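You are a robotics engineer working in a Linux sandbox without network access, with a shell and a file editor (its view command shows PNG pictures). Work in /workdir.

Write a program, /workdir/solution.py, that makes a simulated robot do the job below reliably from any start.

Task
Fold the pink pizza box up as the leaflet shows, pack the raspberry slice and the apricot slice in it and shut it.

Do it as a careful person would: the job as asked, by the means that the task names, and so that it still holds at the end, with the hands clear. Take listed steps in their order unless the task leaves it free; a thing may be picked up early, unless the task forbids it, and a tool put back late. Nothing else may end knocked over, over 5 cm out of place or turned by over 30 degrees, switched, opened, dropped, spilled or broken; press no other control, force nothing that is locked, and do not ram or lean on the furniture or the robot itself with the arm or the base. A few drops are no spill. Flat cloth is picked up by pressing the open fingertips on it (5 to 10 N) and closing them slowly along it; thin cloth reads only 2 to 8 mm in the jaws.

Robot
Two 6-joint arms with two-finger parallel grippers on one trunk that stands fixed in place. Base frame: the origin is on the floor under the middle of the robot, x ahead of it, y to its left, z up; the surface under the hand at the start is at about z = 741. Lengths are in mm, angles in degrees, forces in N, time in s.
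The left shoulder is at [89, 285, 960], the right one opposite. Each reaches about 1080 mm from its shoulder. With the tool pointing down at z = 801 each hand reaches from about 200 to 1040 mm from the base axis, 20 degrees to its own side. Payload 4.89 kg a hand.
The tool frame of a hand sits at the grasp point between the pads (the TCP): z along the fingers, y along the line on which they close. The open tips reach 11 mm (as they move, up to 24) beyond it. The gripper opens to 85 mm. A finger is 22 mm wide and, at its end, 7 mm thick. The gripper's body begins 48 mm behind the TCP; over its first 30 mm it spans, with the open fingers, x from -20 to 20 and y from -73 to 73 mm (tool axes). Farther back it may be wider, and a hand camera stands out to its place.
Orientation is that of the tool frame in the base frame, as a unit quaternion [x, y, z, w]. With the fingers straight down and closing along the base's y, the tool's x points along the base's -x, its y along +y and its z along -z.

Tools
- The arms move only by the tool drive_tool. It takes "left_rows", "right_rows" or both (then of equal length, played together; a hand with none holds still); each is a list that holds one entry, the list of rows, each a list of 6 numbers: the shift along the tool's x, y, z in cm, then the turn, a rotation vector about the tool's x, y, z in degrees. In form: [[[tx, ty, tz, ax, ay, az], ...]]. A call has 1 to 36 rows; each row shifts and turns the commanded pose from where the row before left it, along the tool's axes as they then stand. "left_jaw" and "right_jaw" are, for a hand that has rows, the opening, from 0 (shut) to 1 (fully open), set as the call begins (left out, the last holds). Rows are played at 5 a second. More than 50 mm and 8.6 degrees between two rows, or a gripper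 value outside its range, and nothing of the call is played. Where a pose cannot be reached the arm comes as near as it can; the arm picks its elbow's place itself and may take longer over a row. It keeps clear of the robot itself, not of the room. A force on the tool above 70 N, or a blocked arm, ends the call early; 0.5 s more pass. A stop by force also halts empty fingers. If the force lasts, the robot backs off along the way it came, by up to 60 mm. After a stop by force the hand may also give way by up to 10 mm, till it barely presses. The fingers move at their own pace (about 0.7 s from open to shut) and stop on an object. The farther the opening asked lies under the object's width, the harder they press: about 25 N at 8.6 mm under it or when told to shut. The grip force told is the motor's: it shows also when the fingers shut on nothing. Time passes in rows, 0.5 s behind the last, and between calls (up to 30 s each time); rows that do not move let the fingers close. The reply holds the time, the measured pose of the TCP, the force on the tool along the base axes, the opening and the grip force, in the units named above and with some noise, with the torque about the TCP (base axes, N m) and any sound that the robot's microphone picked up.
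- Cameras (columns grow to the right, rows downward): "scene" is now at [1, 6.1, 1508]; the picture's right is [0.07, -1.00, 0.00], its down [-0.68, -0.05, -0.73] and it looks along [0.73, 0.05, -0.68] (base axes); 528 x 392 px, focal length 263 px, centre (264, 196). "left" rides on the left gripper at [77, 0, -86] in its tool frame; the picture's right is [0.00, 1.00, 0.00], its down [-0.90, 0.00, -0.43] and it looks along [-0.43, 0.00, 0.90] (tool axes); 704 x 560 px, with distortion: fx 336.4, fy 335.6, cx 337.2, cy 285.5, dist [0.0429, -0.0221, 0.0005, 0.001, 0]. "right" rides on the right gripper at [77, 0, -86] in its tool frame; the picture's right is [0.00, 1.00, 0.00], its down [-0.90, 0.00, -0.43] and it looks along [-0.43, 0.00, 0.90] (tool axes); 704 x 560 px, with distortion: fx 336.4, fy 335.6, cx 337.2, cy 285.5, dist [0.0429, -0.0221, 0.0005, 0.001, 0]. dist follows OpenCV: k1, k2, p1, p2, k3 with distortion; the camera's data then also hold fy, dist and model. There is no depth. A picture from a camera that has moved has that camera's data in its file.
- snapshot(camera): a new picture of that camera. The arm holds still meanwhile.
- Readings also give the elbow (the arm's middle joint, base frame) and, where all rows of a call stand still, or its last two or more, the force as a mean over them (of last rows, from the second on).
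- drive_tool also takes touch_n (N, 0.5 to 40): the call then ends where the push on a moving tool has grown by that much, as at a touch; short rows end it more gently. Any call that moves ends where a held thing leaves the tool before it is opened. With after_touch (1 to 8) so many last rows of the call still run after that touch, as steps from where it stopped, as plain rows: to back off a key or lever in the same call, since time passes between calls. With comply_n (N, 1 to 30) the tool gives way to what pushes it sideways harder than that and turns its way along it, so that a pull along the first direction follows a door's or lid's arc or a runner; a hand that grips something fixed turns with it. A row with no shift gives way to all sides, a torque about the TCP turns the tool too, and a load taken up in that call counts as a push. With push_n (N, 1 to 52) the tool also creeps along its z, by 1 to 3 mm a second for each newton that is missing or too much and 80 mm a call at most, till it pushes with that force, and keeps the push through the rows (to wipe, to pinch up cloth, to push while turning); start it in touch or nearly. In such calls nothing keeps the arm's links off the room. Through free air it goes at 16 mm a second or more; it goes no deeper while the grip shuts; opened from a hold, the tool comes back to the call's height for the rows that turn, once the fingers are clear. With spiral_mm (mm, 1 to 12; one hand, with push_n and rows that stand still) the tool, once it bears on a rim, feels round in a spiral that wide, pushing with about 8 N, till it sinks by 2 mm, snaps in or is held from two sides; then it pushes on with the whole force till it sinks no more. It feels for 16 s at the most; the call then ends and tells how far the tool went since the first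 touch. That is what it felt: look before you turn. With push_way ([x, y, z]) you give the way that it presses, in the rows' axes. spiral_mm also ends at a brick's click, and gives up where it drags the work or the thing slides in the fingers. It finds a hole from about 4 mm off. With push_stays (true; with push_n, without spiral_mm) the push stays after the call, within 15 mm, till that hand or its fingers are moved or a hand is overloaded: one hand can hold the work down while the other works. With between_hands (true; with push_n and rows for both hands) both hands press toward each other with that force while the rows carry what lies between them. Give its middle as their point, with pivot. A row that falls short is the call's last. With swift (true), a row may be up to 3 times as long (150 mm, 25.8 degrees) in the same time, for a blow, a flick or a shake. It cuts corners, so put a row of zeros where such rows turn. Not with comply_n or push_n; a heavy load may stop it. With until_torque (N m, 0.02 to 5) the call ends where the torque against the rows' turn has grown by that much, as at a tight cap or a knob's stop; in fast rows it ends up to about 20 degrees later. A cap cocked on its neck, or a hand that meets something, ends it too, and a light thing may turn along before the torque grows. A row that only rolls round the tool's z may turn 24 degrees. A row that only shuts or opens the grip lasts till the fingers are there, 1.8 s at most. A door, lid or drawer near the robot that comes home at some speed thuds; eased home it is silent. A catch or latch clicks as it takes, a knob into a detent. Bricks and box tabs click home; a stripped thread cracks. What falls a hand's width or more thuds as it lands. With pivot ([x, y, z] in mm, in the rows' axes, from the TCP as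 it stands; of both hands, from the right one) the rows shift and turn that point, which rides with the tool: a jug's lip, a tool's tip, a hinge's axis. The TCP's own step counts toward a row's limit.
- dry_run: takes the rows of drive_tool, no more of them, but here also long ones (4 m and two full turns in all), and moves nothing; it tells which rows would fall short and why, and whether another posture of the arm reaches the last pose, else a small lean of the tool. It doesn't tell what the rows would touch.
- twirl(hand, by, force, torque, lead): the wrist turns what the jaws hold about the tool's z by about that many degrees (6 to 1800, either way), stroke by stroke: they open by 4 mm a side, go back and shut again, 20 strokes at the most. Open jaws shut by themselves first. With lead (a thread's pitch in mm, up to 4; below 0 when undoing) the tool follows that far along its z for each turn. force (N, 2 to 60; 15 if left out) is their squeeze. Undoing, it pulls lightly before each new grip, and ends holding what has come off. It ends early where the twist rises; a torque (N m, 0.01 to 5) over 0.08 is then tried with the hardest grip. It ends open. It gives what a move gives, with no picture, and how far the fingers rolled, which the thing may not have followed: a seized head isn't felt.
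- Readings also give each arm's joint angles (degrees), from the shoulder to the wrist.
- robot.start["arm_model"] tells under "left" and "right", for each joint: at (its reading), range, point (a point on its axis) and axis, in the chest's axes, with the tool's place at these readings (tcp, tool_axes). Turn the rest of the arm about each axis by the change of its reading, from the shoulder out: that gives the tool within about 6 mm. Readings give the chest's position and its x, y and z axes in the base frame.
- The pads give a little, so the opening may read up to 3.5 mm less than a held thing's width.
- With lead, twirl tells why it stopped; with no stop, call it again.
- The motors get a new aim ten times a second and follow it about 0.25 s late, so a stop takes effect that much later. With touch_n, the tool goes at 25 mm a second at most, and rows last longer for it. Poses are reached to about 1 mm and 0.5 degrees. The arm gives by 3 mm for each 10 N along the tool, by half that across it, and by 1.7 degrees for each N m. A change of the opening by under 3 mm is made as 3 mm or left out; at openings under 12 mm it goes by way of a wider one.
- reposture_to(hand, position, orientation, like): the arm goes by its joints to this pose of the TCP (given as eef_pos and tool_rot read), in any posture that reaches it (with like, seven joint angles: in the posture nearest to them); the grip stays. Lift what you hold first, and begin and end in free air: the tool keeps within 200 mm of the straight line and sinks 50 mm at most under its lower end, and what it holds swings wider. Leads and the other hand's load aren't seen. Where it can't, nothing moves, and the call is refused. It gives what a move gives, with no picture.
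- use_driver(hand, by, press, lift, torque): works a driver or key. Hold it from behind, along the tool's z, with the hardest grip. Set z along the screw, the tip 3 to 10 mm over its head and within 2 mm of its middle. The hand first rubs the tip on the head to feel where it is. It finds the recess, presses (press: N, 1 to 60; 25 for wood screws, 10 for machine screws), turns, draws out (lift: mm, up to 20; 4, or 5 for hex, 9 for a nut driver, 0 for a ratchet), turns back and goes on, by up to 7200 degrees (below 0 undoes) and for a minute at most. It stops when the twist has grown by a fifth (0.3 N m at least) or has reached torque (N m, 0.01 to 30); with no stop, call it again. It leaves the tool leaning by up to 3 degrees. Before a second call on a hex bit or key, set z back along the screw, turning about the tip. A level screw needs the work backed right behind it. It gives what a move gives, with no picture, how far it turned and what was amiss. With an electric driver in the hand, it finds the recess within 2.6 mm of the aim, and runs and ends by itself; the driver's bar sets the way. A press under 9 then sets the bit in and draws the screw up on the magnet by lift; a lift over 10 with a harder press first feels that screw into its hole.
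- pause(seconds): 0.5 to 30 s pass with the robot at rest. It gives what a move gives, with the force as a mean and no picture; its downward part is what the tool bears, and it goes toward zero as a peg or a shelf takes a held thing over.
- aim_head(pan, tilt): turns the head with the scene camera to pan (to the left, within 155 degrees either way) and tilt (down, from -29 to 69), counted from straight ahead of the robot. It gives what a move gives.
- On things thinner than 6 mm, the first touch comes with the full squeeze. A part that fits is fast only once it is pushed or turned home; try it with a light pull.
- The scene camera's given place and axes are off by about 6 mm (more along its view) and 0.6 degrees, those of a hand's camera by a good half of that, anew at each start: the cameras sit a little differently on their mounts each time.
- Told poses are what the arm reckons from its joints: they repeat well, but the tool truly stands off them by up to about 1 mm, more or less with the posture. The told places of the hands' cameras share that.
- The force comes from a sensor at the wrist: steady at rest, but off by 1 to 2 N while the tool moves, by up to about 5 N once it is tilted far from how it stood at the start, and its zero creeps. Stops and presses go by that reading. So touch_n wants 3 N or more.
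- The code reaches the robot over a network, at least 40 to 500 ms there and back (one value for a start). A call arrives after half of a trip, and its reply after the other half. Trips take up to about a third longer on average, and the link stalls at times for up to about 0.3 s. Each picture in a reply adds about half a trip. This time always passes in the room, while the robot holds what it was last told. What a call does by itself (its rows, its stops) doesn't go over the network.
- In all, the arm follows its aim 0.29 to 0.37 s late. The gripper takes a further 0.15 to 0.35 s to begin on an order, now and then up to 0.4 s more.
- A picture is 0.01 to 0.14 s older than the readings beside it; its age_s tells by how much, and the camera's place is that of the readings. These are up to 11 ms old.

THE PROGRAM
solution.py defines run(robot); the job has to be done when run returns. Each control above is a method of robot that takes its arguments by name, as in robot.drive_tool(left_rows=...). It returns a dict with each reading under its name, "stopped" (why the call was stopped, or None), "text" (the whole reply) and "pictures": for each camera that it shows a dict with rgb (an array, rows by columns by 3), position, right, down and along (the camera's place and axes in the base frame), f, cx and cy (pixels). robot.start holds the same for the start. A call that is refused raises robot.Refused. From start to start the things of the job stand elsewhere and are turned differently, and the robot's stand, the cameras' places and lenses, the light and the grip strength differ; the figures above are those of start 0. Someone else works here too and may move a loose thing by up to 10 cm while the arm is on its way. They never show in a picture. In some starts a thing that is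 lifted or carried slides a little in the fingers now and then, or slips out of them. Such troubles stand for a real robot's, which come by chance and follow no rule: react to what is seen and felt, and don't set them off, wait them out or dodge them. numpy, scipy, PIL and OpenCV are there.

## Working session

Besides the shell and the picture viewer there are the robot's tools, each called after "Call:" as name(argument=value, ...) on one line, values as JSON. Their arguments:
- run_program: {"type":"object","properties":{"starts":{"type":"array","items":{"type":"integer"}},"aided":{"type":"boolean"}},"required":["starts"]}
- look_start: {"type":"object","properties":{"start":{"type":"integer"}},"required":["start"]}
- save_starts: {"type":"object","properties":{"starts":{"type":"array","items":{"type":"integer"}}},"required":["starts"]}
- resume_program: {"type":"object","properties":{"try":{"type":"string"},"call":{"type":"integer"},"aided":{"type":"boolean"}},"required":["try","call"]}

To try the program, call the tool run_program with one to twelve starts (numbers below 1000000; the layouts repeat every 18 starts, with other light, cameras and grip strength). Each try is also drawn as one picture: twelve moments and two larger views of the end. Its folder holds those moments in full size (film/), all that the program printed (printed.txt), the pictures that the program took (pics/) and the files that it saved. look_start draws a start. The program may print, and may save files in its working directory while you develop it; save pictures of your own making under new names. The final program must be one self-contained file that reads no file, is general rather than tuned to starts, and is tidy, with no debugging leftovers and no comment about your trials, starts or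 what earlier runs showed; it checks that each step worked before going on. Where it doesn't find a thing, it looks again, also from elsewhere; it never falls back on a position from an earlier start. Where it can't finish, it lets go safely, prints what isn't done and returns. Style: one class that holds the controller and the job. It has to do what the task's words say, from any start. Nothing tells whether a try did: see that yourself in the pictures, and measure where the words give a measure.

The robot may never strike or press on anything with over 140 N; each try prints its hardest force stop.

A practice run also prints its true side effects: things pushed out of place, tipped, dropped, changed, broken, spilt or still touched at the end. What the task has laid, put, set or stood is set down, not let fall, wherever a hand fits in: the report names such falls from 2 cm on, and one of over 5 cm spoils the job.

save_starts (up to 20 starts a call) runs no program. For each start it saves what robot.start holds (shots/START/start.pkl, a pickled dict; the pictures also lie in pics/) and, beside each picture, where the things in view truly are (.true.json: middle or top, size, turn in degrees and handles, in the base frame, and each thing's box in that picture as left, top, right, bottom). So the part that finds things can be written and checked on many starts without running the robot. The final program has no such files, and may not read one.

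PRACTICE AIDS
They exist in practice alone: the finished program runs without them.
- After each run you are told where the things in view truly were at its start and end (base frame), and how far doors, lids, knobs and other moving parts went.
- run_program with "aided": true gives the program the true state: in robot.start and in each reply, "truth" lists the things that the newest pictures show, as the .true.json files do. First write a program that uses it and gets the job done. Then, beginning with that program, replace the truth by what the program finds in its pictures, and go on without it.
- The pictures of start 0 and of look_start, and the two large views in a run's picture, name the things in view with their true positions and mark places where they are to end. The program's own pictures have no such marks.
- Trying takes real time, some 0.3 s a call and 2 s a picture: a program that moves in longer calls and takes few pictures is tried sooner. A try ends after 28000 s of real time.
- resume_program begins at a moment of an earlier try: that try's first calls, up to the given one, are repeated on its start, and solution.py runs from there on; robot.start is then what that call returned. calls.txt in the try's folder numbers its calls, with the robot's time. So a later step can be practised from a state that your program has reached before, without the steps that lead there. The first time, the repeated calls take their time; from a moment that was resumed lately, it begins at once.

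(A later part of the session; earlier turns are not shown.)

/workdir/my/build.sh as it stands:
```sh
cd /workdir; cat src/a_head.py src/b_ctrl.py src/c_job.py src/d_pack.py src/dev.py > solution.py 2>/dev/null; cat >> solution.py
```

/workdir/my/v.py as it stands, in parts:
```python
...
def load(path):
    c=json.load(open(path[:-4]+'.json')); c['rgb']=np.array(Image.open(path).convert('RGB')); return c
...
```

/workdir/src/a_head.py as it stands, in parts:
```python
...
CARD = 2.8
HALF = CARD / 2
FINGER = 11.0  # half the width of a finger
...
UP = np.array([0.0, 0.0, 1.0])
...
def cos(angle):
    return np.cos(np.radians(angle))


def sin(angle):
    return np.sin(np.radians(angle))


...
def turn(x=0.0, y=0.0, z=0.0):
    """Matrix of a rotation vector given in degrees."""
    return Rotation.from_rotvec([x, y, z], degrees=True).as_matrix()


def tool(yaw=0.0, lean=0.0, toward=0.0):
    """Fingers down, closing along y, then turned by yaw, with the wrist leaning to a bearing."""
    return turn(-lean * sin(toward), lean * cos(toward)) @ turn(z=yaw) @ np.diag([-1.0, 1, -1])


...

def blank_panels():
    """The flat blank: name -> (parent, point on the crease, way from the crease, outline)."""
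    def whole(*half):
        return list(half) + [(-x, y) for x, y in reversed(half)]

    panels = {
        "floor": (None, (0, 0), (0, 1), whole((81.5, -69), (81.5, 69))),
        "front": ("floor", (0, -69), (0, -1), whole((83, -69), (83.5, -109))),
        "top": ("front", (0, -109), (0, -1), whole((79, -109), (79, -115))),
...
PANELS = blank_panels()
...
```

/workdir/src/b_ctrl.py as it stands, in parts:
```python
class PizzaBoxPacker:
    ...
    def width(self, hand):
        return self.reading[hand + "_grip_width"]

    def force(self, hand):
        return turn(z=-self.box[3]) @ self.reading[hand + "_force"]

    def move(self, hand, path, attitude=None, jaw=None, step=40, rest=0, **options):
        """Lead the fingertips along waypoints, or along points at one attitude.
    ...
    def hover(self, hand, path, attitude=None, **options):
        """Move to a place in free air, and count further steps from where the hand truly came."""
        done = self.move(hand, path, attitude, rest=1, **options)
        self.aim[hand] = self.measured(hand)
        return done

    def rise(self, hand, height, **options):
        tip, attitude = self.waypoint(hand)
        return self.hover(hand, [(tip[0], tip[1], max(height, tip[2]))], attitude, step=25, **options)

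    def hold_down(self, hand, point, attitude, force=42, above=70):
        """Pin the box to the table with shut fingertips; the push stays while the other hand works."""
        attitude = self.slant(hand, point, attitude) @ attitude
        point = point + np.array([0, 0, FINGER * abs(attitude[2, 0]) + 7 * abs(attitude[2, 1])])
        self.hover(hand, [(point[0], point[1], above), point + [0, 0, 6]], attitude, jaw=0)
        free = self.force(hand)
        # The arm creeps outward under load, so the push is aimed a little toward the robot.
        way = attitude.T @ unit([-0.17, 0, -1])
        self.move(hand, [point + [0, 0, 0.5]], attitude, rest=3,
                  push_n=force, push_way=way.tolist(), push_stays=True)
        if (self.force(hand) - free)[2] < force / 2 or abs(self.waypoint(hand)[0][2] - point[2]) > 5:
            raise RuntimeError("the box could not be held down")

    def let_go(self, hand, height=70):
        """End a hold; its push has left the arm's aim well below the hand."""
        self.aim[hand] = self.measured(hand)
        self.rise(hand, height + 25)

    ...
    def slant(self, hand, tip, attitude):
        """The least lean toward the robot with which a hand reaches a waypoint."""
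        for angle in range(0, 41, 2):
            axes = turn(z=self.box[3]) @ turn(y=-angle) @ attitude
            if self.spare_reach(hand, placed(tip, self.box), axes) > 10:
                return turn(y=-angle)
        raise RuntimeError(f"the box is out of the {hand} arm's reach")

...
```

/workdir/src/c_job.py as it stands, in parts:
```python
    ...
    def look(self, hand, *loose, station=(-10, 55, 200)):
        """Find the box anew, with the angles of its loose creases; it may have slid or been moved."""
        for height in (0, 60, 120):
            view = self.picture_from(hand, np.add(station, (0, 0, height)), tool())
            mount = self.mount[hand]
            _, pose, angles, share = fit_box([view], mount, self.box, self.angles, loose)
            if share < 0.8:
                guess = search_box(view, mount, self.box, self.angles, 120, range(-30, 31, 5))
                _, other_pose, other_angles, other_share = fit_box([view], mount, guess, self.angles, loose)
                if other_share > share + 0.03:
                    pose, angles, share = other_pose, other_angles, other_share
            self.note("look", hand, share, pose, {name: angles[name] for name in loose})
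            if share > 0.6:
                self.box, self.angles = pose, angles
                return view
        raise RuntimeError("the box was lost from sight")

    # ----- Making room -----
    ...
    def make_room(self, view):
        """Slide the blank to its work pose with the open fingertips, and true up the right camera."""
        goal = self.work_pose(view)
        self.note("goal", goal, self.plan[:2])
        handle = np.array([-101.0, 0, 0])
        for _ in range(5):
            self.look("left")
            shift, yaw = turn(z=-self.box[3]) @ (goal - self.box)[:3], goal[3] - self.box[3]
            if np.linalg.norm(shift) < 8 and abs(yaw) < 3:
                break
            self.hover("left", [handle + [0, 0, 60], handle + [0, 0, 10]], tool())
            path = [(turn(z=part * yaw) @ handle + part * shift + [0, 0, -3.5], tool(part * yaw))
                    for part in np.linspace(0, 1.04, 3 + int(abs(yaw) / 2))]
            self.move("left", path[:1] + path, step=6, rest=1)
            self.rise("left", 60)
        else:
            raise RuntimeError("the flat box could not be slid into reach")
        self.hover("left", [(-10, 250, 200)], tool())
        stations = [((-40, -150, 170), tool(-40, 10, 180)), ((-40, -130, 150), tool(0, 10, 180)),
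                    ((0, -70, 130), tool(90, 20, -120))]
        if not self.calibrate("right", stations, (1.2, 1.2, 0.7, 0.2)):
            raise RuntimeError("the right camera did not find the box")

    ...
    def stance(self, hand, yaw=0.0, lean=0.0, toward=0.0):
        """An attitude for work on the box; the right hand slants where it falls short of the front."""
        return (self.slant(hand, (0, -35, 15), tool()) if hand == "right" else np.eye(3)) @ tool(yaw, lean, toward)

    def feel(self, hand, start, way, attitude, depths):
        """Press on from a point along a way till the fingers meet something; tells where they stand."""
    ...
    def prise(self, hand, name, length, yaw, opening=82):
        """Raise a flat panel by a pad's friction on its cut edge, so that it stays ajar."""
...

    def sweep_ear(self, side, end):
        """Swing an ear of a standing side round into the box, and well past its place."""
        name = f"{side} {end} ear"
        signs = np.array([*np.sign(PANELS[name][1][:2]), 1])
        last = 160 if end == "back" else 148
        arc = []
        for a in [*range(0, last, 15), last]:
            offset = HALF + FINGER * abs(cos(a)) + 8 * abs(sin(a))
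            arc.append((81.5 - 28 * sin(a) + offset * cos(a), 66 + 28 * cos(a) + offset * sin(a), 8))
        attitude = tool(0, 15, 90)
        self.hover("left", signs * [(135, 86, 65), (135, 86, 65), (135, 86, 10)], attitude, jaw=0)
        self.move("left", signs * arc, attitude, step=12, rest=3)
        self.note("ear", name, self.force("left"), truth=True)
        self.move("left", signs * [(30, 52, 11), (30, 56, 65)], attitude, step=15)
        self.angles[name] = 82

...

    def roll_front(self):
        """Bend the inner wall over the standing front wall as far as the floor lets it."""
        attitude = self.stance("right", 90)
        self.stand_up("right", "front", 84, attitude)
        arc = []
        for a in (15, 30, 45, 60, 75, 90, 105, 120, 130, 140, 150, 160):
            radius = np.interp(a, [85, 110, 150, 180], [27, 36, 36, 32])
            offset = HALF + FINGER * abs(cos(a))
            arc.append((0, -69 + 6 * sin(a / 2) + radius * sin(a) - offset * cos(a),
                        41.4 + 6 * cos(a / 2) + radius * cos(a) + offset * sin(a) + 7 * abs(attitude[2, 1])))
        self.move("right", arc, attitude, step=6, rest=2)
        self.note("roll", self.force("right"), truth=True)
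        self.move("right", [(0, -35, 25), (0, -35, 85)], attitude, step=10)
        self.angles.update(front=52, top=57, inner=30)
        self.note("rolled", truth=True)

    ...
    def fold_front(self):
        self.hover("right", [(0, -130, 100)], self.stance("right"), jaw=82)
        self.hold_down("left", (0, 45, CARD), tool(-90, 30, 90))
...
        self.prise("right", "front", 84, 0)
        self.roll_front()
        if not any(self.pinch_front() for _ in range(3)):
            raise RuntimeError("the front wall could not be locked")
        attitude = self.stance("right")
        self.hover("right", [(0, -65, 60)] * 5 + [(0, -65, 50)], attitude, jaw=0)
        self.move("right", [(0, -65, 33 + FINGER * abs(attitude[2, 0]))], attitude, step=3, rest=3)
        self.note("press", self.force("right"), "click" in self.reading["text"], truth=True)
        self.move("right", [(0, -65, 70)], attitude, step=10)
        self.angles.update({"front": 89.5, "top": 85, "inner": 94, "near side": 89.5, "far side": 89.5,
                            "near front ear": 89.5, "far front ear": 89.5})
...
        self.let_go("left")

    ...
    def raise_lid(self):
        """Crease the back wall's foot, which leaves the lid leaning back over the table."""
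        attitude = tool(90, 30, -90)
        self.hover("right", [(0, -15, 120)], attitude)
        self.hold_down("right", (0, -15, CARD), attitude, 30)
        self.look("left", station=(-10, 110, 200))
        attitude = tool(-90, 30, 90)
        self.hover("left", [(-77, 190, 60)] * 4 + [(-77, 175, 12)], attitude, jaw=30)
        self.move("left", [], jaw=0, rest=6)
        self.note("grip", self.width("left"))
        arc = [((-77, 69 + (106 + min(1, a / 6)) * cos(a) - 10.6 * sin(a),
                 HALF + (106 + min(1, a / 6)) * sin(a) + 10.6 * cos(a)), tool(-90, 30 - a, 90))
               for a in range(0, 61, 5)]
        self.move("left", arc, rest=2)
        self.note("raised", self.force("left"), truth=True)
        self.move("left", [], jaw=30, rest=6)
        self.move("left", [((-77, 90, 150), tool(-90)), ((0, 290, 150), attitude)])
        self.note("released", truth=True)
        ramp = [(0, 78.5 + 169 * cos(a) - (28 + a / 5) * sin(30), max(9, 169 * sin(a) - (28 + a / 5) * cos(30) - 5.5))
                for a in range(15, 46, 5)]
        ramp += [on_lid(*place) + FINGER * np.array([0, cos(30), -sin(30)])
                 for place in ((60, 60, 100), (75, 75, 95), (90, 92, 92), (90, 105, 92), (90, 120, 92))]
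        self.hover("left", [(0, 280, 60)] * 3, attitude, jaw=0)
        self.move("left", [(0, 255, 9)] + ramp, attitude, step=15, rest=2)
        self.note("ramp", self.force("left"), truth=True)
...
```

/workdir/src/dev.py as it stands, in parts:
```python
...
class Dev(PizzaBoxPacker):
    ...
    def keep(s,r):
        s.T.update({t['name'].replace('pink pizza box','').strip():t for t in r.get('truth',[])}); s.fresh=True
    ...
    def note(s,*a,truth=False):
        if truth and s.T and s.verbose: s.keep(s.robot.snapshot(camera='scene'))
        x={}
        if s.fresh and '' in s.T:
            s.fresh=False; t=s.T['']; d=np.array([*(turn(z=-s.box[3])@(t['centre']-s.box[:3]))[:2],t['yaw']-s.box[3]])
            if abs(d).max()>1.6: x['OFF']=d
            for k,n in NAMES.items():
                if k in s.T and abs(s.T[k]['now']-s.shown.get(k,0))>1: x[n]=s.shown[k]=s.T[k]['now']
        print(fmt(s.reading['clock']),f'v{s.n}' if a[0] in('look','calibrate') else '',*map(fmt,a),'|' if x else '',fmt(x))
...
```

Call:
run_program(starts=[2,7], aided=true)

```text
start 2: the program ran to its end; ended at 386 s after 232 calls; force stops 0; side effects: bake box is still touched; picture: runs/032_start2/film.png
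truly, at the start (base frame, mm): pink pizza box middle [826.0, 133.0, 751.0], turned -17.0 degrees; raspberry slice middle [915.0, -62.0, 770.0], turned 135.0 degrees; pink pizza box inside top [826.0, 135.0, 752.0], turned -17.0 degrees; apricot slice middle [859.0, -180.0, 770.0], turned 12.0 degrees; pink pizza box left back ear middle [754.0, 246.0, 751.0], turned to 0.0 degrees (shut 90.0, open 0.0); pink pizza box left side middle [729.0, 162.0, 751.0], turned to 0.0 degrees (shut 90.0, open 0.0); pink pizza box left lid wing middle [788.0, 327.0, 751.0], turned to 0.0 degrees (shut 90.0, open 0.0); pink pizza box left front ear middle [703.0, 76.0, 751.0], turned to -0.0 degrees (shut 90.0, open 0.0); pink pizza box back wall middle [851.0, 218.0, 751.0], turned to -0.0 degrees (shut 90.0, open 0.0); pink pizza box lid middle [875.0, 298.0, 751.0], turned to 0.0 degrees (shut 90.0, open 0.0); pink pizza box front wall middle [800.0, 48.0, 751.0], turned to -0.0 degrees (shut 90.0, open 0.0); pink pizza box wall top middle [794.0, 26.0, 751.0], turned to 0.0 degrees (shut 90.0, open 0.0); pastry board middle [852.0, -136.0, 755.0], turned -81.0 degrees; pink pizza box inner wall middle [787.0, 4.0, 751.0], turned to 0.0 degrees (shut 90.0, open 0.0); pink pizza box lid flap middle [897.0, 374.0, 751.0], turned to 0.0 degrees (shut 90.0, open 0.0); pink pizza box right back ear middle [947.0, 189.0, 751.0], turned to 0.0 degrees (shut 90.0, open 0.0)
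truly, at the end (base frame, mm): pink pizza box middle [772.0, 178.0, 751.0], turned -11.0 degrees; raspberry slice middle [915.0, -62.0, 770.0], turned 135.0 degrees; pink pizza box inside top [773.0, 180.0, 752.0], turned -11.0 degrees; apricot slice middle [859.0, -180.0, 770.0], turned 12.0 degrees; pink pizza box back wall middle [789.0, 265.0, 751.0], turned to 1.0 degrees (shut 90.0, open 0.0); pink pizza box inner wall middle [755.0, 92.0, 804.0], turned to 52.9 degrees (shut 90.0, open 0.0); pink pizza box right back ear middle [846.0, 233.0, 772.0], turned to 84.5 degrees (shut 90.0, open 0.0); pink pizza box left back ear middle [725.0, 257.0, 772.0], turned to 83.7 degrees (shut 90.0, open 0.0); pink pizza box wall top middle [754.0, 85.0, 784.0], turned to 13.8 degrees (shut 90.0, open 0.0); pink pizza box front wall middle [756.0, 98.0, 766.0], turned to 50.3 degrees (shut 90.0, open 0.0); pink pizza box left front ear middle [700.0, 122.0, 773.0], turned to 81.6 degrees (shut 90.0, open 0.0); pink pizza box right side middle [854.0, 162.0, 770.0], turned to 83.6 degrees (shut 90.0, open 0.0); pink pizza box right front ear middle [818.0, 99.0, 773.0], turned to 81.5 degrees (shut 90.0, open 0.0); pink pizza box left side middle [690.0, 194.0, 770.0], turned to 83.7 degrees (shut 90.0, open 0.0); pink pizza box lid middle [805.0, 347.0, 752.0], turned to -0.4 degrees (shut 90.0, open 0.0); pink pizza box right lid wing middle [896.0, 332.0, 752.0], turned to 0.0 degrees (shut 90.0, open 0.0)
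truly, parts that move: pink pizza box left back ear turns from 90 (shut) to 0 (open) degrees: 0 at the start, -78.9 to 157.8 on the way, 83.7 at the end; pink pizza box left side turns from 90 (shut) to 0 (open) degrees: 0 at the start, 0 to 160.8 on the way, 83.7 at the end; pink pizza box left lid wing turns from 90 (shut) to 0 (open) degrees: 0 at the start, 0 to 0 on the way, 0 at the end; pink pizza box left front ear turns from 90 (shut) to 0 (open) degrees: -0 at the start, -78.9 to 145.2 on the way, 81.6 at the end; pink pizza box back wall turns from 90 (shut) to 0 (open) degrees: -0 at the start, -0 to 2.7 on the way, 1 at the end; pink pizza box lid turns from 90 (shut) to 0 (open) degrees: 0 at the start, -0.4 to 0 on the way, -0.4 at the end; pink pizza box front wall turns from 90 (shut) to 0 (open) degrees: -0 at the start, -0.1 to 92.1 on the way, 50.3 at the end; pink pizza box wall top turns from 90 (shut) to 0 (open) degrees: 0 at the start, 0 to 29.4 on the way, 13.8 at the end

start 7: the program ran to its end; ended at 375 s after 242 calls; force stops 0; side effects: bake box is still touched; picture: runs/032_start7/film.png
truly, at the start (base frame, mm): pink pizza box middle [823.0, 117.0, 742.0], turned -6.0 degrees; raspberry slice middle [828.0, -67.0, 760.0], turned 61.0 degrees; pink pizza box inside top [823.0, 119.0, 743.0], turned -6.0 degrees; apricot slice middle [786.0, -211.0, 761.0], turned -3.0 degrees; pink pizza box left back ear middle [732.0, 216.0, 742.0], turned to 0.0 degrees (shut 90.0, open 0.0); pink pizza box left lid wing middle [751.0, 301.0, 742.0], turned to 0.0 degrees (shut 90.0, open 0.0); pink pizza box left side middle [722.0, 129.0, 742.0], turned to 0.0 degrees (shut 90.0, open 0.0); pink pizza box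 back wall middle [833.0, 206.0, 742.0], turned to -0.0 degrees (shut 90.0, open 0.0); pink pizza box lid middle [842.0, 289.0, 742.0], turned to -0.0 degrees (shut 90.0, open 0.0); pink pizza box left front ear middle [713.0, 39.0, 742.0], turned to 0.0 degrees (shut 90.0, open 0.0); pink pizza box lid flap middle [851.0, 367.0, 742.0], turned to 0.0 degrees (shut 90.0, open 0.0); pink pizza box front wall middle [813.0, 29.0, 742.0], turned to -0.0 degrees (shut 90.0, open 0.0); pink pizza box wall top middle [810.0, 6.0, 742.0], turned to 0.0 degrees (shut 90.0, open 0.0); pink pizza box right lid wing middle [933.0, 281.0, 742.0], turned to 0.0 degrees (shut 90.0, open 0.0); pink pizza box right back ear middle [933.0, 194.0, 742.0], turned to 0.0 degrees (shut 90.0, open 0.0); pastry board middle [791.0, -166.0, 746.0], turned -96.0 degrees
truly, at the end (base frame, mm): pink pizza box middle [778.0, 177.0, 742.0], turned -17.0 degrees; raspberry slice middle [828.0, -67.0, 760.0], turned 61.0 degrees; pink pizza box inside top [778.0, 179.0, 743.0], turned -17.0 degrees; apricot slice middle [786.0, -211.0, 761.0], turned -3.0 degrees; pink pizza box back wall middle [804.0, 262.0, 742.0], turned to 0.1 degrees (shut 90.0, open 0.0); pink pizza box inner wall middle [751.0, 91.0, 795.0], turned to 44.2 degrees (shut 90.0, open 0.0); pink pizza box left back ear middle [737.0, 262.0, 765.0], turned to 81.8 degrees (shut 90.0, open 0.0); pink pizza box right back ear middle [859.0, 225.0, 765.0], turned to 81.2 degrees (shut 90.0, open 0.0); pink pizza box wall top middle [750.0, 85.0, 774.0], turned to 18.7 degrees (shut 90.0, open 0.0); pink pizza box front wall middle [754.0, 99.0, 757.0], turned to 49.0 degrees (shut 90.0, open 0.0); pink pizza box left side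 middle [696.0, 202.0, 761.0], turned to 78.9 degrees (shut 90.0, open 0.0); pink pizza box left front ear middle [698.0, 127.0, 765.0], turned to 77.2 degrees (shut 90.0, open 0.0); pink pizza box right front ear middle [817.0, 91.0, 766.0], turned to 76.5 degrees (shut 90.0, open 0.0); pink pizza box right side middle [860.0, 152.0, 761.0], turned to 78.1 degrees (shut 90.0, open 0.0); pink pizza box lid middle [828.0, 342.0, 742.0], turned to -0.1 degrees (shut 90.0, open 0.0); pink pizza box left lid wing middle [742.0, 371.0, 742.0], turned to 0.0 degrees (shut 90.0, open 0.0)
truly, parts that move: pink pizza box left back ear turns from 90 (shut) to 0 (open) degrees: 0 at the start, -71.5 to 155.8 on the way, 81.8 at the end; pink pizza box left lid wing turns from 90 (shut) to 0 (open) degrees: 0 at the start, 0 to 0 on the way, 0 at the end; pink pizza box left side turns from 90 (shut) to 0 (open) degrees: 0 at the start, 0 to 158.5 on the way, 78.9 at the end; pink pizza box back wall turns from 90 (shut) to 0 (open) degrees: -0 at the start, -0 to 0.1 on the way, 0.1 at the end; pink pizza box lid turns from 90 (shut) to 0 (open) degrees: -0 at the start, -0.1 to -0 on the way, -0.1 at the end; pink pizza box left front ear turns from 90 (shut) to 0 (open) degrees: 0 at the start, -71.6 to 145 on the way, 77.2 at the end; pink pizza box lid flap turns from 90 (shut) to 0 (open) degrees: 0 at the start, 0 to 0 on the way, 0 at the end; pink pizza box front wall turns from 90 (shut) to 0 (open) degrees: -0 at the start, -0.1 to 88.2 on the way, 49 at the end
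```

```bash
cd /workdir; cut -c1-190 runs/032_start2/log.txt | head -75
```

```text
== begin 0.0
25.3 v6 calibrate left 0.95 [826.5 133 749.5 -16.5] [0.16 0.38 0.24 0.71 -2.5 -5.4] | OFF=[-15.7 -19.4 -0.5]
31.3  goal [771.5 178 749.5 -7.5] [[38 31 20] 20.7]  
35.8 v8 look left 0.94 [826.4 133.5 749.5 -16.5]   
46.6 v9 look left 0.93 [772.5 170.8 749.5 -9.8]  | OFF=[-62.9 20.5 6.5]
59.4 v12 calibrate right 0.98 [772.2 170.7 749.3 -10] [-0 0.17 -0.3 -0.7 -0.8 1.6]  
== fold_sides 59.4
66.1 v13 look left 0.96 [772.5 171.3 749.3 -9.8]   
74.3  feel 6 [0.15 0.38 -3.5] [0.69 -0.5 4.6]  
77.9  feel 9 [7.1 0.06 -0.3] [-4.1 0.72 -0.8]  
83.3  prise near side [-12 3 4.5] | nS=18.9
92.5  stand near side [-2.8 -1 1.7] | nS=86.7
96.9  over near side [-0.7 -2.4 14.3] | nS=160.1 nB=-76.6 nF=-76.7
100  rest near side | nS=84.8 nB=-37.3 nF=-37.3
104.6  over near side [-6.9 -1.4 16.4] | nS=160.8 nB=-78.9 nF=-78.9
107.6  rest near side | nS=90.9 nB=-41.2 nF=-41.2
111.1 v14 look left 0.93 [774.5 171.2 749.3 -10.6] near side=89.8 near back ear=-40.6 near front ear=-40.6  
119.4  feel 6 [0.43 -0.3 -3.7] [0.08 0.12 4.5]  
122.8  feel 9 [-7.9 -0 0.4] [4.4 0.61 -1.2]  
128.1  prise far side [9.3 2.4 2.8] | OFF=[-2.6 0.37 0.62] fS=20
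137.3  stand far side [4 -0.5 1.4] | OFF=[-2.6 0.37 0.62] fS=85.8
141.7  over far side [-2.1 0.01 16.1] | OFF=[-2.6 0.37 0.62] fS=159.8 fB=-74.9 fF=-74.9
144.8  rest far side | OFF=[-2.6 0.37 0.62] fS=83.1 fB=-35.8 fF=-35.8
149.4  over far side [1.7 -0.7 14.3] | OFF=[-2.6 0.37 0.62] fS=160.1 fB=-76.9 fF=-76.9
152.4  rest far side | OFF=[-2.6 0.37 0.62] fS=90 fB=-39.8 fF=-39.8
156 v15 look left 0.96 [772.6 171.9 749.3 -9.8] far side=90.3 far back ear=-40.8 far front ear=-40 | OFF=[-2.6 0.37 0.62]
== fold_ears 156.0
163.5  ear far back ear [-1.3 -0.6 0.4] | fS=86.1 fB=159.2
172.6  ear near back ear [0.66 0.32 -0.6] | nS=87.9 nB=157.8 fB=84.6
176.7 v16 look left 1 [772.4 172.3 749.3 -9.8] near side=87.2 far side=86.9 | nB=83.9
183.4 v17 look left 0.99 [771.1 172.3 749.3 -9.9] near side=87.4 far side=86.5 | OFF=[-2.3 -0.7 -0.2]
190.8  ear far front ear [-1.1 0.01 -0.2] | OFF=[-5.6 2.7 1.9] fS=83.8 fF=149.5
199.7  ear near front ear [0.34 -1.4 0.8] | OFF=[0.93 5.9 -1.1] nS=85.8 fS=81.6 nF=145.2 fF=79.4
203.9 v18 look left 1 [773.2 177.7 749.3 -10.5] near side=81.3 far side=83 | OFF=[0.93 5.9 -1.1] nS=80.3 nF=77.3
== fold_front 206.1
218.3 v19 look right 0.97 [770.8 174.3 749.3 -11.1]  | OFF=[-1.7 -3.1 -0.5]
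224.8  feel 6 [0.06 0.42 -3.3] [-0.5 -0.2 3.8]  
228.4  feel 9 [-0.1 8.5 -0.1] [2.1 -2.8 -0.8]  
234.5  prise front [-0.5 -0.9 -0.2] | OFF=[0.85 1.9 0.06] top=3 inner=-1.3
241.7  feel 6 [-0.2 -0 -3.4] [-0.9 -0.4 4.2]  
246.9  feel 10.5 [-0.4 9.6 -0.2] [1.6 -3.3 -1]  
253  prise front [1.5 -4.6 1.2] | OFF=[0.65 2.8 0.06] front=8.1 top=10 inner=0.1
261.9  stand front [0.23 -1.7 1.7] | OFF=[0.65 2.8 0.06] nF=86.3 fF=86.6 front=76.5 top=21.2 inner=6.9
267.4  roll [-3.8 6.6 44.8] | OFF=[0.65 2.8 0.06] nF=99.3 fF=101.6 front=92 top=28.6 inner=81.8
270.2  rolled | OFF=[0.65 2.8 0.06] nS=86.3 fS=86.3 nF=83.6 fF=83.6 front=50.4 inner=49.6
280.4  close [0.29 -1 -0.2] 56.6 | OFF=[0.65 2.8 0.06] nF=88.7 fF=88.7 front=84.6
282.2  close [-0.8 -0.2 -1.4] 44.9 | OFF=[0.65 2.8 0.06]
284.8  bend 10 [0.24 -2.8 0] 45.2 | OFF=[0.65 2.8 0.06] front=77.7 top=27.5
286.8  bend 30 [-1.1 -5.3 7.4] 40.6 | OFF=[0.65 2.8 0.06] nF=87.1 fF=87.1 front=74.1 top=21.8 inner=69.7
289.4  bend 48 [-1.9 -5.7 10.2] 37.4 | OFF=[0.65 2.8 0.06] top=7.4 inner=93.8
291.3  bend 62 [-2.3 -3.8 10] 37.4 | OFF=[0.65 2.8 0.06] front=75.5 top=12.7 inner=95.5
293.5  pinch 0 [0.86 -53.9 16] [-1.2 -3.6 0.9] 37.4 | OFF=[0.65 2.8 0.06] nF=88.4 fF=88.4 front=82.3 top=7 inner=94.3
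295.8  pinch 2 [0.71 -53.6 16.1] [-0.3 -3.4 0.3] 37.4 | OFF=[0.65 2.8 0.06]
298  pinch 4 [0.59 -54 18.7] [-1 -2.3 -0.3] 37.4 | OFF=[0.65 2.8 0.06] front=80.9 back=1.1
300.3  pinch 5 [0.95 -53.4 20.5] [-0.7 -1.9 0.2] 37.4 | OFF=[0.46 3.8 0.06]
302.5  pinch 6 [0.92 -53.3 21] [0.05 -1.8 -0.1] 37.4 | OFF=[0.46 3.8 0.06]
304.7  pinch 7 [0.89 -53.4 22] [-2.2 -1.3 0] 37.4 | OFF=[0.46 3.8 0.06] front=79.6 back=2.4
307  pinch 8 [1 -53.9 22.8] [-1.2 -1.3 -0.3] 37.4 | OFF=[1.4 4 0.06]
318.9  close [0.72 -1.6 -0.1] 56.2 | OFF=[0.46 3.8 0.06] nS=84.5 fS=84.4 front=85.1 top=18.2 inner=52.9 back=0.6
320.7  close [0.39 -1.5 -0.4] 44.5 | OFF=[0.46 3.8 0.06]
323.4  bend 10 [0.24 -2.8 2.7] 44.9 | OFF=[0.46 3.8 0.06] front=77.4 top=25.1 inner=61.2
325.2  bend 30 [-0 -2 0.8] 39.8 | OFF=[0.46 3.8 0.06] nF=85.6 fF=85.5 front=66.6 top=16.3 inner=54.7
327.3  bend 48 [-4 -8.8 11.5] 33.9 | OFF=[0.46 3.8 0.06] nF=88.1 fF=88.1 front=81.3 top=8.2 inner=57.2
329.1  bend 62 [-3.9 -4.4 12.2] 33.1 | OFF=[1.4 4 0.06] nF=89.2 fF=89.2 front=88.1 top=1.8 inner=61.2
331.3  pinch 0 [0.2 -56.2 16.8] [-2 -6.4 -0.7] 33.1 | OFF=[1.4 4 0.06]
333.6  pinch 2 [0.2 -56.2 17.2] [-1.9 -6.5 -3.3] 33.1 | OFF=[1.4 4 0.06] top=0.7
335.8  pinch 4 [0.28 -56.1 19] [-2 -6.7 -3] 33.1 | OFF=[1.4 4 0.06]
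338  pinch 5 [-0 -56.1 20] [-1.7 -6.6 -2.6] 33.1 | OFF=[1.4 4 0.06]
340.2  pinch 6 [0.18 -56.1 20.9] [-1 -6.6 -2.1] 33.1 | OFF=[1.4 4 0.06] back=1.9
342.5  pinch 7 [0.46 -55.9 22] [-1.5 -6.8 -2.8] 33.1 | OFF=[1.4 4 0.06] front=86.9
344.7  pinch 8 [0.13 -55.8 22.7] [-1.8 -7 -2.5] 33.1 | OFF=[1.4 4 0.06]
356.6  close [-0.1 -1 0.4] 56.2 | OFF=[1.4 4 0.06] front=84.3 top=13.3 inner=52.9
358.4  close [-0 -1.3 0.3] 44.5 | OFF=[1.4 4 0.06]
361.1  bend 10 [-0.1 -2.8 0.9] 44.5 | OFF=[1.4 4 0.06] nF=87.2 fF=87.2 front=76.8
363.1  bend 30 [0.58 -2.9 0.8] 38.6 | OFF=[1.4 4 0.06] front=74.2
```

```bash
cd /workdir && grep -v feel runs/032_start7/log.txt | cut -c1-170 | head -48; tail -1 runs/032_start7/log.txt
```

```text
== begin 0.0
23.5 v6 calibrate left 0.95 [822.5 118.4 741.8 -6.5] [0.08 -0.2 -0.1 2.7 -0.7 4.7] | OFF=[1.3 10.9 0.54]
28.9  goal [772.5 178.4 741.8 -12.5] [[36.9 21.8 21.5] 18.9]  
33 v8 look left 0.94 [822.7 118.5 741.8 -6.5]   
43.7 v9 look left 0.95 [772.5 165.3 741.8 -14.5]  | OFF=[-54.5 39.6 -7.5]
52.1 v10 look left 0.97 [772.3 173.8 741.8 -13.5]  | OFF=[-2.4 7.3 1.5]
63.7 v13 calibrate right 0.95 [772.4 172.4 742.9 -13.5] [-0.2 0.08 0.01 -0.4 -1.6 -3.6]  
== fold_sides 63.7
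70.2 v14 look left 0.93 [772.2 173.6 742.9 -13.5]   
88.5  prise near side [-10.2 1.6 2.9] | OFF=[1.9 -0.2 -0.5] nS=18.6
97.2  stand near side [-3.8 -0.6 0.7] | OFF=[1.9 -0.2 -0.5] nS=87.3
101.4  over near side [3.5 -1.3 12.6] | OFF=[1.9 -0.2 -0.5] nS=156.7 nB=-64 nF=-64.1
104.2  rest near side | OFF=[1.9 -0.2 -0.5] nS=80.4 nB=-31 nF=-31
108.5  over near side [2.5 -0 11.3] | OFF=[1.9 -0.2 -0.5] nS=158.5 nB=-71.5 nF=-71.6
111.3  rest near side | OFF=[1.6 0.76 -0.5] nS=87.1 nB=-34.8 nF=-34.8
114.3 v15 look left 0.97 [773.5 173.7 742.9 -14.1] near side=87.8 near back ear=-37.6 near front ear=-36.3 | OFF=[1.6 0.76 -0.5]
133.7  prise far side [9.4 1.9 2.6] | fS=19.8
142.4  stand far side [3.9 -0.9 0.8] | fS=88.8
146.6  over far side [-4.3 -1.3 19.6] | fS=150.5 fB=-41.4 fF=-41.4
149.3  rest far side | fS=78.8 fB=-21.9 fF=-21.9
153.7  over far side [-5.6 -1.7 12.7] | fS=157.9 fB=-68.9 fF=-68.9
156.5  rest far side | fS=85.7 fB=-32.1 fF=-32.1
159.7 v16 look left 0.96 [772.5 174.5 742.9 -13.7] far side=88.1 far back ear=-30.6 far front ear=-33  
== fold_ears 159.7
166.7  ear far back ear [-0.4 -0.6 0.8] | fS=81.5 fB=154.9
175.5  ear near back ear [1.7 -0.9 1] | nS=82.7 fS=79.7 nB=155.8 fB=81.3
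179.1 v17 look left 0.98 [772.9 174.9 742.9 -13.7] near side=81.7 far side=82.2 | nS=80.4 nB=81.9
185.3 v18 look left 0.98 [771.1 175 742.9 -13.9] near side=82 far side=82.2  
192.2  ear far front ear [0.41 -2.1 0.6] | fS=81 fF=145.1
200.8  ear near front ear [1.3 -1.5 0.6] | OFF=[7 4.8 -2.1] nF=145 fF=76.4
204.6 v19 look left 1 [778.4 178.3 742.9 -16.6] near side=82.7 far side=83.9 | OFF=[7 4.8 -2.1] nF=76.4
== fold_front 206.5
218.6 v20 look right 0.98 [775.9 174 742.9 -17]  | OFF=[-1.4 -3.9 -0.4]
235.2  prise front [-1.1 0.09 -0.3] | OFF=[0.44 2.2 -0] top=2.3 inner=-1.3
253.9  prise front [-0.4 -4.1 0.7] | OFF=[1.1 3.4 -0] front=7.2 top=11.3 inner=0
262.4  stand front [0.16 -2.6 2.1] | OFF=[1.1 3.4 -0] nS=79.2 fS=78.6 nF=84.2 fF=84 front=69.6 top=31.6 inner=9.2
267.6  roll [-0.8 5.5 32.3] | OFF=[1.1 3.4 -0] nS=80.4 fS=80.3 nF=89.1 fF=89 front=88.1 top=29.8 inner=98.2
270.2  rolled | OFF=[1.1 3.4 -0] nF=79.1 fF=79.1 front=48.9 top=22.7 inner=50.3
279.8  close [-0.7 -2.4 2] 57.1 | OFF=[1.1 3.4 -0] nF=88.5 fF=88.4 front=85.4
281.3  close [-1.4 -3.2 0.9] 44.4 | OFF=[1.1 3.4 -0]
283.7  bend 10 [-0.8 -4.3 2.9] 45.1 | OFF=[1.1 3.4 -0] nF=86.9 fF=86.8 front=79.1 top=24.1 inner=58.2
285.5  bend 30 [0.22 -5.2 4.1] 40.3 | OFF=[1.1 3.4 -0] front=74.9 inner=59.9
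287.2  bend 48 [-1.1 -5.3 6.7] 38.9 | OFF=[1.1 3.4 -0] top=14.6 inner=75.5
288.8  bend 62 [0.03 -5.2 5] 36 | OFF=[1.1 3.4 -0] front=80.6 inner=61.8
290.8  pinch 0 [0.02 -54.9 14.1] [1 -4.7 2] 34.3 | OFF=[1.1 3.4 -0] nF=89.1 fF=89.1 front=88.2 top=9.8 inner=57
292.7  pinch 2 [-0 -55.1 14.1] [0.69 -4 -0.7] 34.1 | OFF=[1.1 3.4 -0]
294.7  pinch 4 [-0.1 -55.8 15.6] [0.54 -3.8 -2.1] 33.1 | OFF=[1.1 3.4 -0] inner=54
296.6  pinch 5 [0.05 -56 17.3] [1.1 -3.3 -1.3] 32.9 | OFF=[1.1 3.4 -0] inner=51.9
FAILED RuntimeError('the front wall could not be locked') 
```

```bash
cd /workdir
python3 - <<'E'
p='src/c_job.py'; s=open(p).read()
s=s.replace('''            self.note("look", hand, share, pose, {name: angles[name] for name in loose})
            if share > 0.6:
                self.box, self.angles = pose, angles
''','''            if share > 0.6:
                moved = pose - self.box
                self.box, self.angles = pose, angles
                self.note("look", hand, share, moved[[0, 1, 3]], [angles[name] for name in loose])
''')
s=s.replace('''        for _ in range(5):
            self.look("left")
''','''        self.look("left")
        self.hover("left", [handle + 60 * UP, handle + 12 * UP], tool())
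        self.box[2] += self.feel("left", handle + 8 * UP, -UP, tool(), range(7, 18, 2))[2] - CARD
        for _ in range(5):
''').replace('''            self.hover("left", [handle + [0, 0, 60], handle + [0, 0, 10]], tool())
''','''            self.hover("left", [handle + 10 * UP], tool())
''').replace('''            self.rise("left", 60)
        else:''','''            self.rise("left", 60)
            self.look("left")
        else:''').replace('np.linspace(0, 1.04,','np.linspace(0, 1.0,')
s=s.replace('''        self.hover("left", [(-10, 250, 200)], tool())''','''        self.rise("left", 60)
        self.hover("left", [(-10, 250, 200)], tool())''')
a=s.index('    def sweep_ear'); b=s.index('    def roll_front')
s=s[:a]+'''    def sweep_ear(self, hand, name, attitude, last):
        """Swing an ear of a standing side round into the box, and well past its place."""
        signs = np.array([*np.sign(PANELS[name][1][:2]), 1])
        height = CARD + 1.5 + dip(attitude)
        arc = []
        for a in [*range(0, last, 15), last]:
            offset = HALF + FINGER * abs(cos(a)) + 8 * abs(sin(a))
            arc.append((81.5 - 28 * sin(a) + offset * cos(a), 66 + 28 * cos(a) + offset * sin(a), height))
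        self.hover(hand, signs * [(128, 82, 65), (128, 82, 65), (128, 82, height + 2)], attitude, jaw=0)
        self.move(hand, signs * arc, attitude, step=12, rest=3)
        self.note("ear", name, self.force(hand), truth=True)
        self.move(hand, signs * [(28, 56, height + 1), (20, 60, 65)], attitude, step=15)
        self.angles[name] = 80

    def fold_ears(self):
        for side in ("far", "near"):
            self.sweep_ear("left", side + " back ear", tool(0, 15, 90), 152)
        self.look("left", "near side", "far side")
        self.let_go("right")
        attitude = tool(0, 28, -90)
        self.hover("right", [(0, -110, 100)], attitude)
        self.hold_down("left", (0, 45, CARD), tool(-90, 30, 90))
        self.look("right", "near side", "far side", station=(-30, -90, 170))
        self.sweep_ear("right", "far front ear", self.slant("right", (128, -82, 30), attitude) @ attitude, 148)
        self.sweep_ear("right", "near front ear", attitude, 148)
        self.look("right", "near side", "far side", station=(-30, -90, 170))
        for out in (79, 77):
            self.hover("right", [(-105, -40, 70)] * 4 + [(-105, -40, 33)], tool(0, 15, -90), jaw=0)
            self.move("right", [(-out - 12.4, -40, 33)], tool(0, 15, -90), step=3, rest=3)
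            self.note("push", self.force("right"), truth=True)
            self.move("right", [(-105, -40, 33), (-105, -40, 70)], tool(0, 15, -90), step=10)
            self.note("pushed", truth=True)
        self.hover("right", [(0, -130, 100)], attitude)
        self.let_go("left")

    def swing(self, grip, hinge, lean, angle):
        """Pinch a standing panel with the left hand and carry it round a crease that runs along x."""
        attitude = tool(-90, lean, 90)
        grip, hinge = np.array(grip, float), np.array([0, hinge, HALF])
        self.hover("left", [grip - 55 * attitude[:, 2]] * 4 + [grip], attitude, jaw=30, step=25)
        self.move("left", [], jaw=0, rest=6)
        self.note("grip", self.width("left"), self.force("left"))
        arc = [(hinge + turn(x=a) @ (grip - hinge), turn(x=a) @ attitude) for a in range(0, angle + 1, 5)]
        self.move("left", arc, rest=2)
        self.note("swung", self.force("left"), truth=True)
        return arc

    def crease_front(self):
        """Tilt the box up from its pinned front panel, which leaves that panel ajar."""
        self.hover("left", [(-10, 120, 150)], tool(-90, 30, 90))
        self.hold_down("right", (0, -85, CARD), tool(90, 35, -90))
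        self.look("left", "near side", "far side")
        arc = self.swing((-81.5, 20, 22), -69, 35, 50)
        self.move("left", arc[::-1], rest=1)
        self.note("down", self.force("left"), truth=True)

'''+s[b:]
open(p,'w').write(s)
E
grep -n "157\.\|156\.0" runs/032_start2/calls.txt
```

```text
81:81 156.0 s drive_tool
```

```bash
cd /workdir && python3 - <<'E'
p='src/c_job.py'; s=open(p).read()
s=s.replace('''        self.move("left", arc[::-1], rest=1)
        self.note("down", self.force("left"), truth=True)
''','''        self.move("left", arc[:4:-1])
        self.let_go("right")
        self.move("left", arc[4::-1], rest=1)
        self.note("down", self.force("left"), truth=True)
        self.move("left", [], jaw=30, rest=6)
        self.rise("left", 70)
        self.angles["front"] = 24
''')
s=s.replace('''        self.hover("right", [(0, -130, 100)], self.stance("right"), jaw=82)
        self.hold_down("left", (0, 45, CARD), tool(-90, 30, 90))
        self.look("right", station=(-30, -90, 170))
        self.prise("right", "front", 84, 0)
''','''        self.hold_down("left", (0, 45, CARD), tool(-90, 30, 90))
        self.look("right", "front", "near side", "far side", station=(-30, -90, 170))
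''')
a=s.index('        attitude = tool(-90, 30, 90)\n        self.hover("left", [(-77, 190'); b=s.index('        self.move("left", [], jaw=30, rest=6)\n        self.move("left", [((-77, 90')
s=s[:a]+'''        attitude = tool(-90, 30, 90)
        self.swing((-77, 175, 12), 69, 30, 60)
'''+s[b:]
s=s.replace('for _ in range(3)):\n            raise RuntimeError("the front wall','for _ in range(1)):\n            raise RuntimeError("the front wall')
open(p,'w').write(s)
p='src/a_head.py'; s=open(p).read()
s=s.replace('''def blank_panels''','''def dip(attitude):
    """How far the lowest corner of the shut fingertips lies under their middle."""
    return FINGER * abs(attitude[2, 0]) + 7 * abs(attitude[2, 1])


def blank_panels''')
open(p,'w').write(s)
p='src/b_ctrl.py'; s=open(p).read()
s=s.replace('point + np.array([0, 0, FINGER * abs(attitude[2, 0]) + 7 * abs(attitude[2, 1])])','point + dip(attitude) * UP')
open(p,'w').write(s)
p='src/dev.py'; s=open(p).read()
s=s.replace("            if abs(d).max()>1.6: x['OFF']=d","            if abs(d-s.shown.get('off',0)).max()>1.3: x['OFF']=s.shown['off']=d")
s+='''    def restore(s,path):
        st=pickle.load(open(path,'rb')) if isinstance(path,str) else pickle.loads(path); st.pop('clock'); s.__dict__.update(st); s.keep(s.robot.snapshot(camera='scene'))
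'''
open(p,'w').write(s)
E
cat > my/resume.py <<'E'
import sys,pickle,subprocess,re
run,stages=sys.argv[1],sys.argv[2:]
f=f'/workdir/runs/{run}/state_{stages[0]}.pkl'; b=open(f,'rb').read(); c=pickle.loads(b)['clock']
if stages[0]=='end': stages=stages[1:]
n=[l.split()[0] for l in open(f'/workdir/runs/{run}/calls.txt') if re.match(r'\d+ [\d.]+ s',l) and abs(float(l.split()[1])-c)<.06]
print('call',n)
subprocess.run(['sh','/workdir/my/build.sh'],input=f"def run(robot):\n    s=Dev(robot); s.restore({b!r})\n    s.stages(*{stages!r})\n",text=True)
E
python3 my/resume.py 032_start2 fold_ears crease_front fold_front crease_lid raise_lid; python3 -c "import solution"
```

```text
call ['81']
```

Call:
resume_program(try="032_start2", call=81, aided=true)

```text
start 2: the program ran to its end; ended at 503 s after 180 calls; force stops 0; side effects: none; picture: runs/033_start2/film.png
truly, at the start (base frame, mm): pink pizza box middle [826.0, 133.0, 751.0], turned -17.0 degrees; raspberry slice middle [915.0, -62.0, 770.0], turned 135.0 degrees; pink pizza box inside top [826.0, 135.0, 752.0], turned -17.0 degrees; apricot slice middle [859.0, -180.0, 770.0], turned 12.0 degrees; pink pizza box left back ear middle [754.0, 246.0, 751.0], turned to 0.0 degrees (shut 90.0, open 0.0); pink pizza box left side middle [729.0, 162.0, 751.0], turned to 0.0 degrees (shut 90.0, open 0.0); pink pizza box left lid wing middle [788.0, 327.0, 751.0], turned to 0.0 degrees (shut 90.0, open 0.0); pink pizza box left front ear middle [703.0, 76.0, 751.0], turned to -0.0 degrees (shut 90.0, open 0.0); pink pizza box back wall middle [851.0, 218.0, 751.0], turned to -0.0 degrees (shut 90.0, open 0.0); pink pizza box lid middle [875.0, 298.0, 751.0], turned to 0.0 degrees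 (shut 90.0, open 0.0); pink pizza box front wall middle [800.0, 48.0, 751.0], turned to -0.0 degrees (shut 90.0, open 0.0); pink pizza box wall top middle [794.0, 26.0, 751.0], turned to 0.0 degrees (shut 90.0, open 0.0); pastry board middle [852.0, -136.0, 755.0], turned -81.0 degrees; pink pizza box inner wall middle [787.0, 4.0, 751.0], turned to 0.0 degrees (shut 90.0, open 0.0); pink pizza box lid flap middle [897.0, 374.0, 751.0], turned to 0.0 degrees (shut 90.0, open 0.0); pink pizza box right back ear middle [947.0, 189.0, 751.0], turned to 0.0 degrees (shut 90.0, open 0.0)
truly, at the end (base frame, mm): pink pizza box middle [771.0, 177.0, 751.0], turned -10.0 degrees; raspberry slice middle [915.0, -62.0, 770.0], turned 135.0 degrees; pink pizza box inside top [771.0, 178.0, 752.0], turned -10.0 degrees; apricot slice middle [859.0, -180.0, 770.0], turned 12.0 degrees; pink pizza box wall top middle [760.0, 111.0, 790.0], turned to 82.6 degrees (shut 90.0, open 0.0); pink pizza box inner wall middle [761.0, 115.0, 771.0], turned to 96.3 degrees (shut 90.0, open 0.0); pink pizza box front wall middle [759.0, 108.0, 770.0], turned to 89.2 degrees (shut 90.0, open 0.0); pink pizza box left front ear middle [703.0, 121.0, 771.0], turned to 89.6 degrees (shut 90.0, open 0.0); pink pizza box right side middle [852.0, 163.0, 770.0], turned to 88.3 degrees (shut 90.0, open 0.0); pink pizza box left side middle [690.0, 190.0, 770.0], turned to 88.3 degrees (shut 90.0, open 0.0); pink pizza box lid flap middle [800.0, 347.0, 894.0], turned to 44.8 degrees (shut 90.0, open 0.0); pink pizza box right back ear middle [841.0, 234.0, 771.0], turned to 83.6 degrees (shut 90.0, open 0.0); pink pizza box left back ear middle [723.0, 254.0, 771.0], turned to 83.6 degrees (shut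 90.0, open 0.0); pink pizza box back wall middle [785.0, 259.0, 764.0], turned to 41.9 degrees (shut 90.0, open 0.0); pink pizza box lid middle [794.0, 311.0, 828.0], turned to 11.2 degrees (shut 90.0, open 0.0); pink pizza box right lid wing middle [867.0, 289.0, 839.0], turned to 92.3 degrees (shut 90.0, open 0.0)
truly, parts that move: pink pizza box left back ear turns from 90 (shut) to 0 (open) degrees: 0 at the start, -78.9 to 148.1 on the way, 83.6 at the end; pink pizza box left side turns from 90 (shut) to 0 (open) degrees: 0 at the start, 0 to 160.8 on the way, 88.3 at the end; pink pizza box left lid wing turns from 90 (shut) to 0 (open) degrees: 0 at the start, 0 to 162.4 on the way, 90 at the end; pink pizza box left front ear turns from 90 (shut) to 0 (open) degrees: -0 at the start, -78.9 to 142.1 on the way, 89.6 at the end; pink pizza box back wall turns from 90 (shut) to 0 (open) degrees: -0 at the start, -0.4 to 90.7 on the way, 41.9 at the end; pink pizza box lid turns from 90 (shut) to 0 (open) degrees: 0 at the start, -1.5 to 29.4 on the way, 11.2 at the end; pink pizza box front wall turns from 90 (shut) to 0 (open) degrees: -0 at the start, -0.1 to 90.6 on the way, 89.2 at the end; pink pizza box wall top turns from 90 (shut) to 0 (open) degrees: 0 at the start, 0 to 97.7 on the way, 82.6 at the end
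```

```bash
cd /workdir; cut -c1-190 runs/033_start2/log.txt | head -90
```

```text
== fold_ears 156.0
163.3  ear far back ear [-0.9 0.46 -0.2] | nS=90.9 fS=87.4 nB=-41.2 fB=149.7 nF=-41.1 fF=-39.8
172.1  ear near back ear [0.2 0.03 0.4] | nS=89.2 fS=85.5 nB=148.1 fB=79.7
176.1 v1 look left 1 [-0.1 0.28 -0] [86.7 86.7] | nS=86.8 nB=79.1
190.5 v2 look right 0.92 [-2.1 -0.5 -0.4] [86.1 86.1]  
197.4  ear far front ear [-0.8 0.27 -1.2] | fF=142.7
206.2  ear near front ear [1.5 -0.3 -0.6] | fS=84.3 nF=142.1 fF=75.1
210.1 v3 look right 0.97 [0.65 0.44 -0.2] [85.1 85.6] | nF=75
215.5  push [-3.3 1.4 0.3] | nS=92.4
217.7  pushed  
222.7  push [-7.6 0.76 1.5]  
225.1  pushed  
== crease_front 229.0
241.1 v4 look left 0.9 [0.34 1.3 0.42] [87.3 85.2]  
248.6  grip 3.1 [2.7 1.7 -0.1]  
252  swung [-1.2 0.3 -1.9] | OFF=[-0.3 -23.9 -0.1] nS=90.1 fS=80.5 nF=86.7 fF=78.6 front=49.2
258.2  down [-0.6 -0.8 3.9] | OFF=[1.4 0.73 -0.1] nF=81 fF=74.7 front=19.4
== fold_front 263.5
271.3 v5 look right 1 [2.3 0.98 -0.1] [20.4 87.4 81.2]  
279.2  stand front [-1.2 -1.3 0.3] | OFF=[0.12 0.52 0.05] nS=85.4 fS=79.3 nF=88.9 fF=88.4 front=85.7 top=6.7 inner=5.6
284.6  roll [-0.7 4.3 4.6] | nS=90 fS=90 front=88.2 top=97.7 inner=56.2
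287.4  rolled | nF=86.5 fF=86.4 front=49.5 top=51.1 inner=26.9
297.4  close [-0.8 -1.5 -0.8] 56.2 | nF=89.6 fF=89.6 front=90.1
299.2  close [-0.8 -1.6 0.5] 46 | front=87
301  bend 10 [-0.2 0.57 0.9] 44.1 | front=88.9 top=70.4 inner=32.4
303  bend 30 [0.04 -0.8 2.6] 39.4 | top=84 inner=37.8
305.1  bend 48 [-1.6 -2.6 5.2] 30 | top=91.3 inner=47.9
307.1  bend 62 [0.39 -1 4.9] 23 | top=97.1 inner=57
309.3  pinch 0 [0.62 -60.9 12] [-0.2 -2 1] 17.6 | top=81.7 inner=82.4
312.2  pinch 2 [0.75 -64.7 12.6] [0.22 -4.1 -2] 9.4 | front=90.1 top=71.2 inner=109
320.7  press [-1.9 -0.6 16.9] True | top=82.5 inner=96.4
324.1 v6 look right 0.98 [0.35 1.5 -0.2] []  
== crease_lid 326.3
340.7 v7 look left 0.98 [0.06 0.26 0.29] []  
349  feel 6 [0.16 -0.3 -3.2] [-0.5 0.42 5.1]  
352.3  feel 9 [7.1 0.03 -0] [-5.6 0.94 0.8]  
357.5  prise near wing [-14.8 1.9 7.2] | nW=20.3
366.7  stand near wing [-4 0.92 1.4] | nW=89.7
370.6  over near wing [2 0.25 4.3] | nW=158.7
373.4  rest near wing | nW=84.9
377.4  over near wing [1.6 -0.2 3.5] | nW=162.4
380.2  rest near wing | nW=91
383.6 v8 look left 0.86 [-0.1 0.42 -0.3] [92]  
391.9  feel 6 [-0 0.11 -3.6] [0.29 -1.1 5.3]  
395.2  feel 9 [-8.1 0.47 0.96] [8.8 0.98 -1.5]  
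400.3  prise far wing [9.8 1.5 3.2] | fW=22.2
409.5  stand far wing [5 -1.6 1.3] | fW=84.7
413.3  over far wing [-1.3 -0.4 3.2] | fW=162.9
416.1  rest far wing | fW=87.1
420.1  over far wing [-0.7 -0.2 3] | fW=163.9
422.9  rest far wing | fW=92.4
426.6 v9 look left 0.86 [0.16 0.44 0.44] [94.1] | OFF=[-1.2 -0.4 -0.2]
433.3  feel 6 [0.5 0.81 -3.1] [-1.8 -0.2 5.4]  
436.8  feel 9 [-0.1 -7.1 0.51] [-0.1 3.5 -0.2]  
441.9  prise flap [-2.8 11.6 5.9] | flap=20.1
451.1  stand flap [0.4 4.1 0.5] | flap=89
456.7 v10 look left 0.83 [0.04 0.65 -0] [48] | flap=44.9
== raise_lid 459.0
465.9 v11 look left 0.91 [-2.2 -0.8 0.31] []  
474.3  grip 2.7 [-0 0.1 -0.8]  
478.1  swung [-0.9 1.7 -4.3] | nS=88.3 fS=88.4 nB=86 fB=86.1 back=58 lid=2.8
484.2  released | nB=79.1 fB=79.7 back=16.9 lid=-1.5
492.8  ramp [-0 1.2 -1.4] | fB=90.1 back=90.7 lid=29.3
500.3 v12 look left 0.89 [0.32 0.21 0.05] [43.5 8.7] | nB=83.6 fB=83.6 back=42.1 lid=11.2
== end 502.5
```

```bash
cd /workdir
python3 - <<'E'
import pickle,numpy as np
from PIL import Image
f=[f'runs/031_start{s}/v0{n}_right.pkl' for s,n in((17,10),(7,10),(10,11),(10,12))]+['runs/033_start2/v012_left.pkl','runs/033_start2/v003_right.pkl']
im=[pickle.load(open(p,'rb'))['view']['rgb'][:430] for p in f]
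Image.fromarray(np.vstack([np.hstack(im[i:i+2]) for i in (0,2,4)])).save('my/a.png')
E
```

```text
(no output)
```

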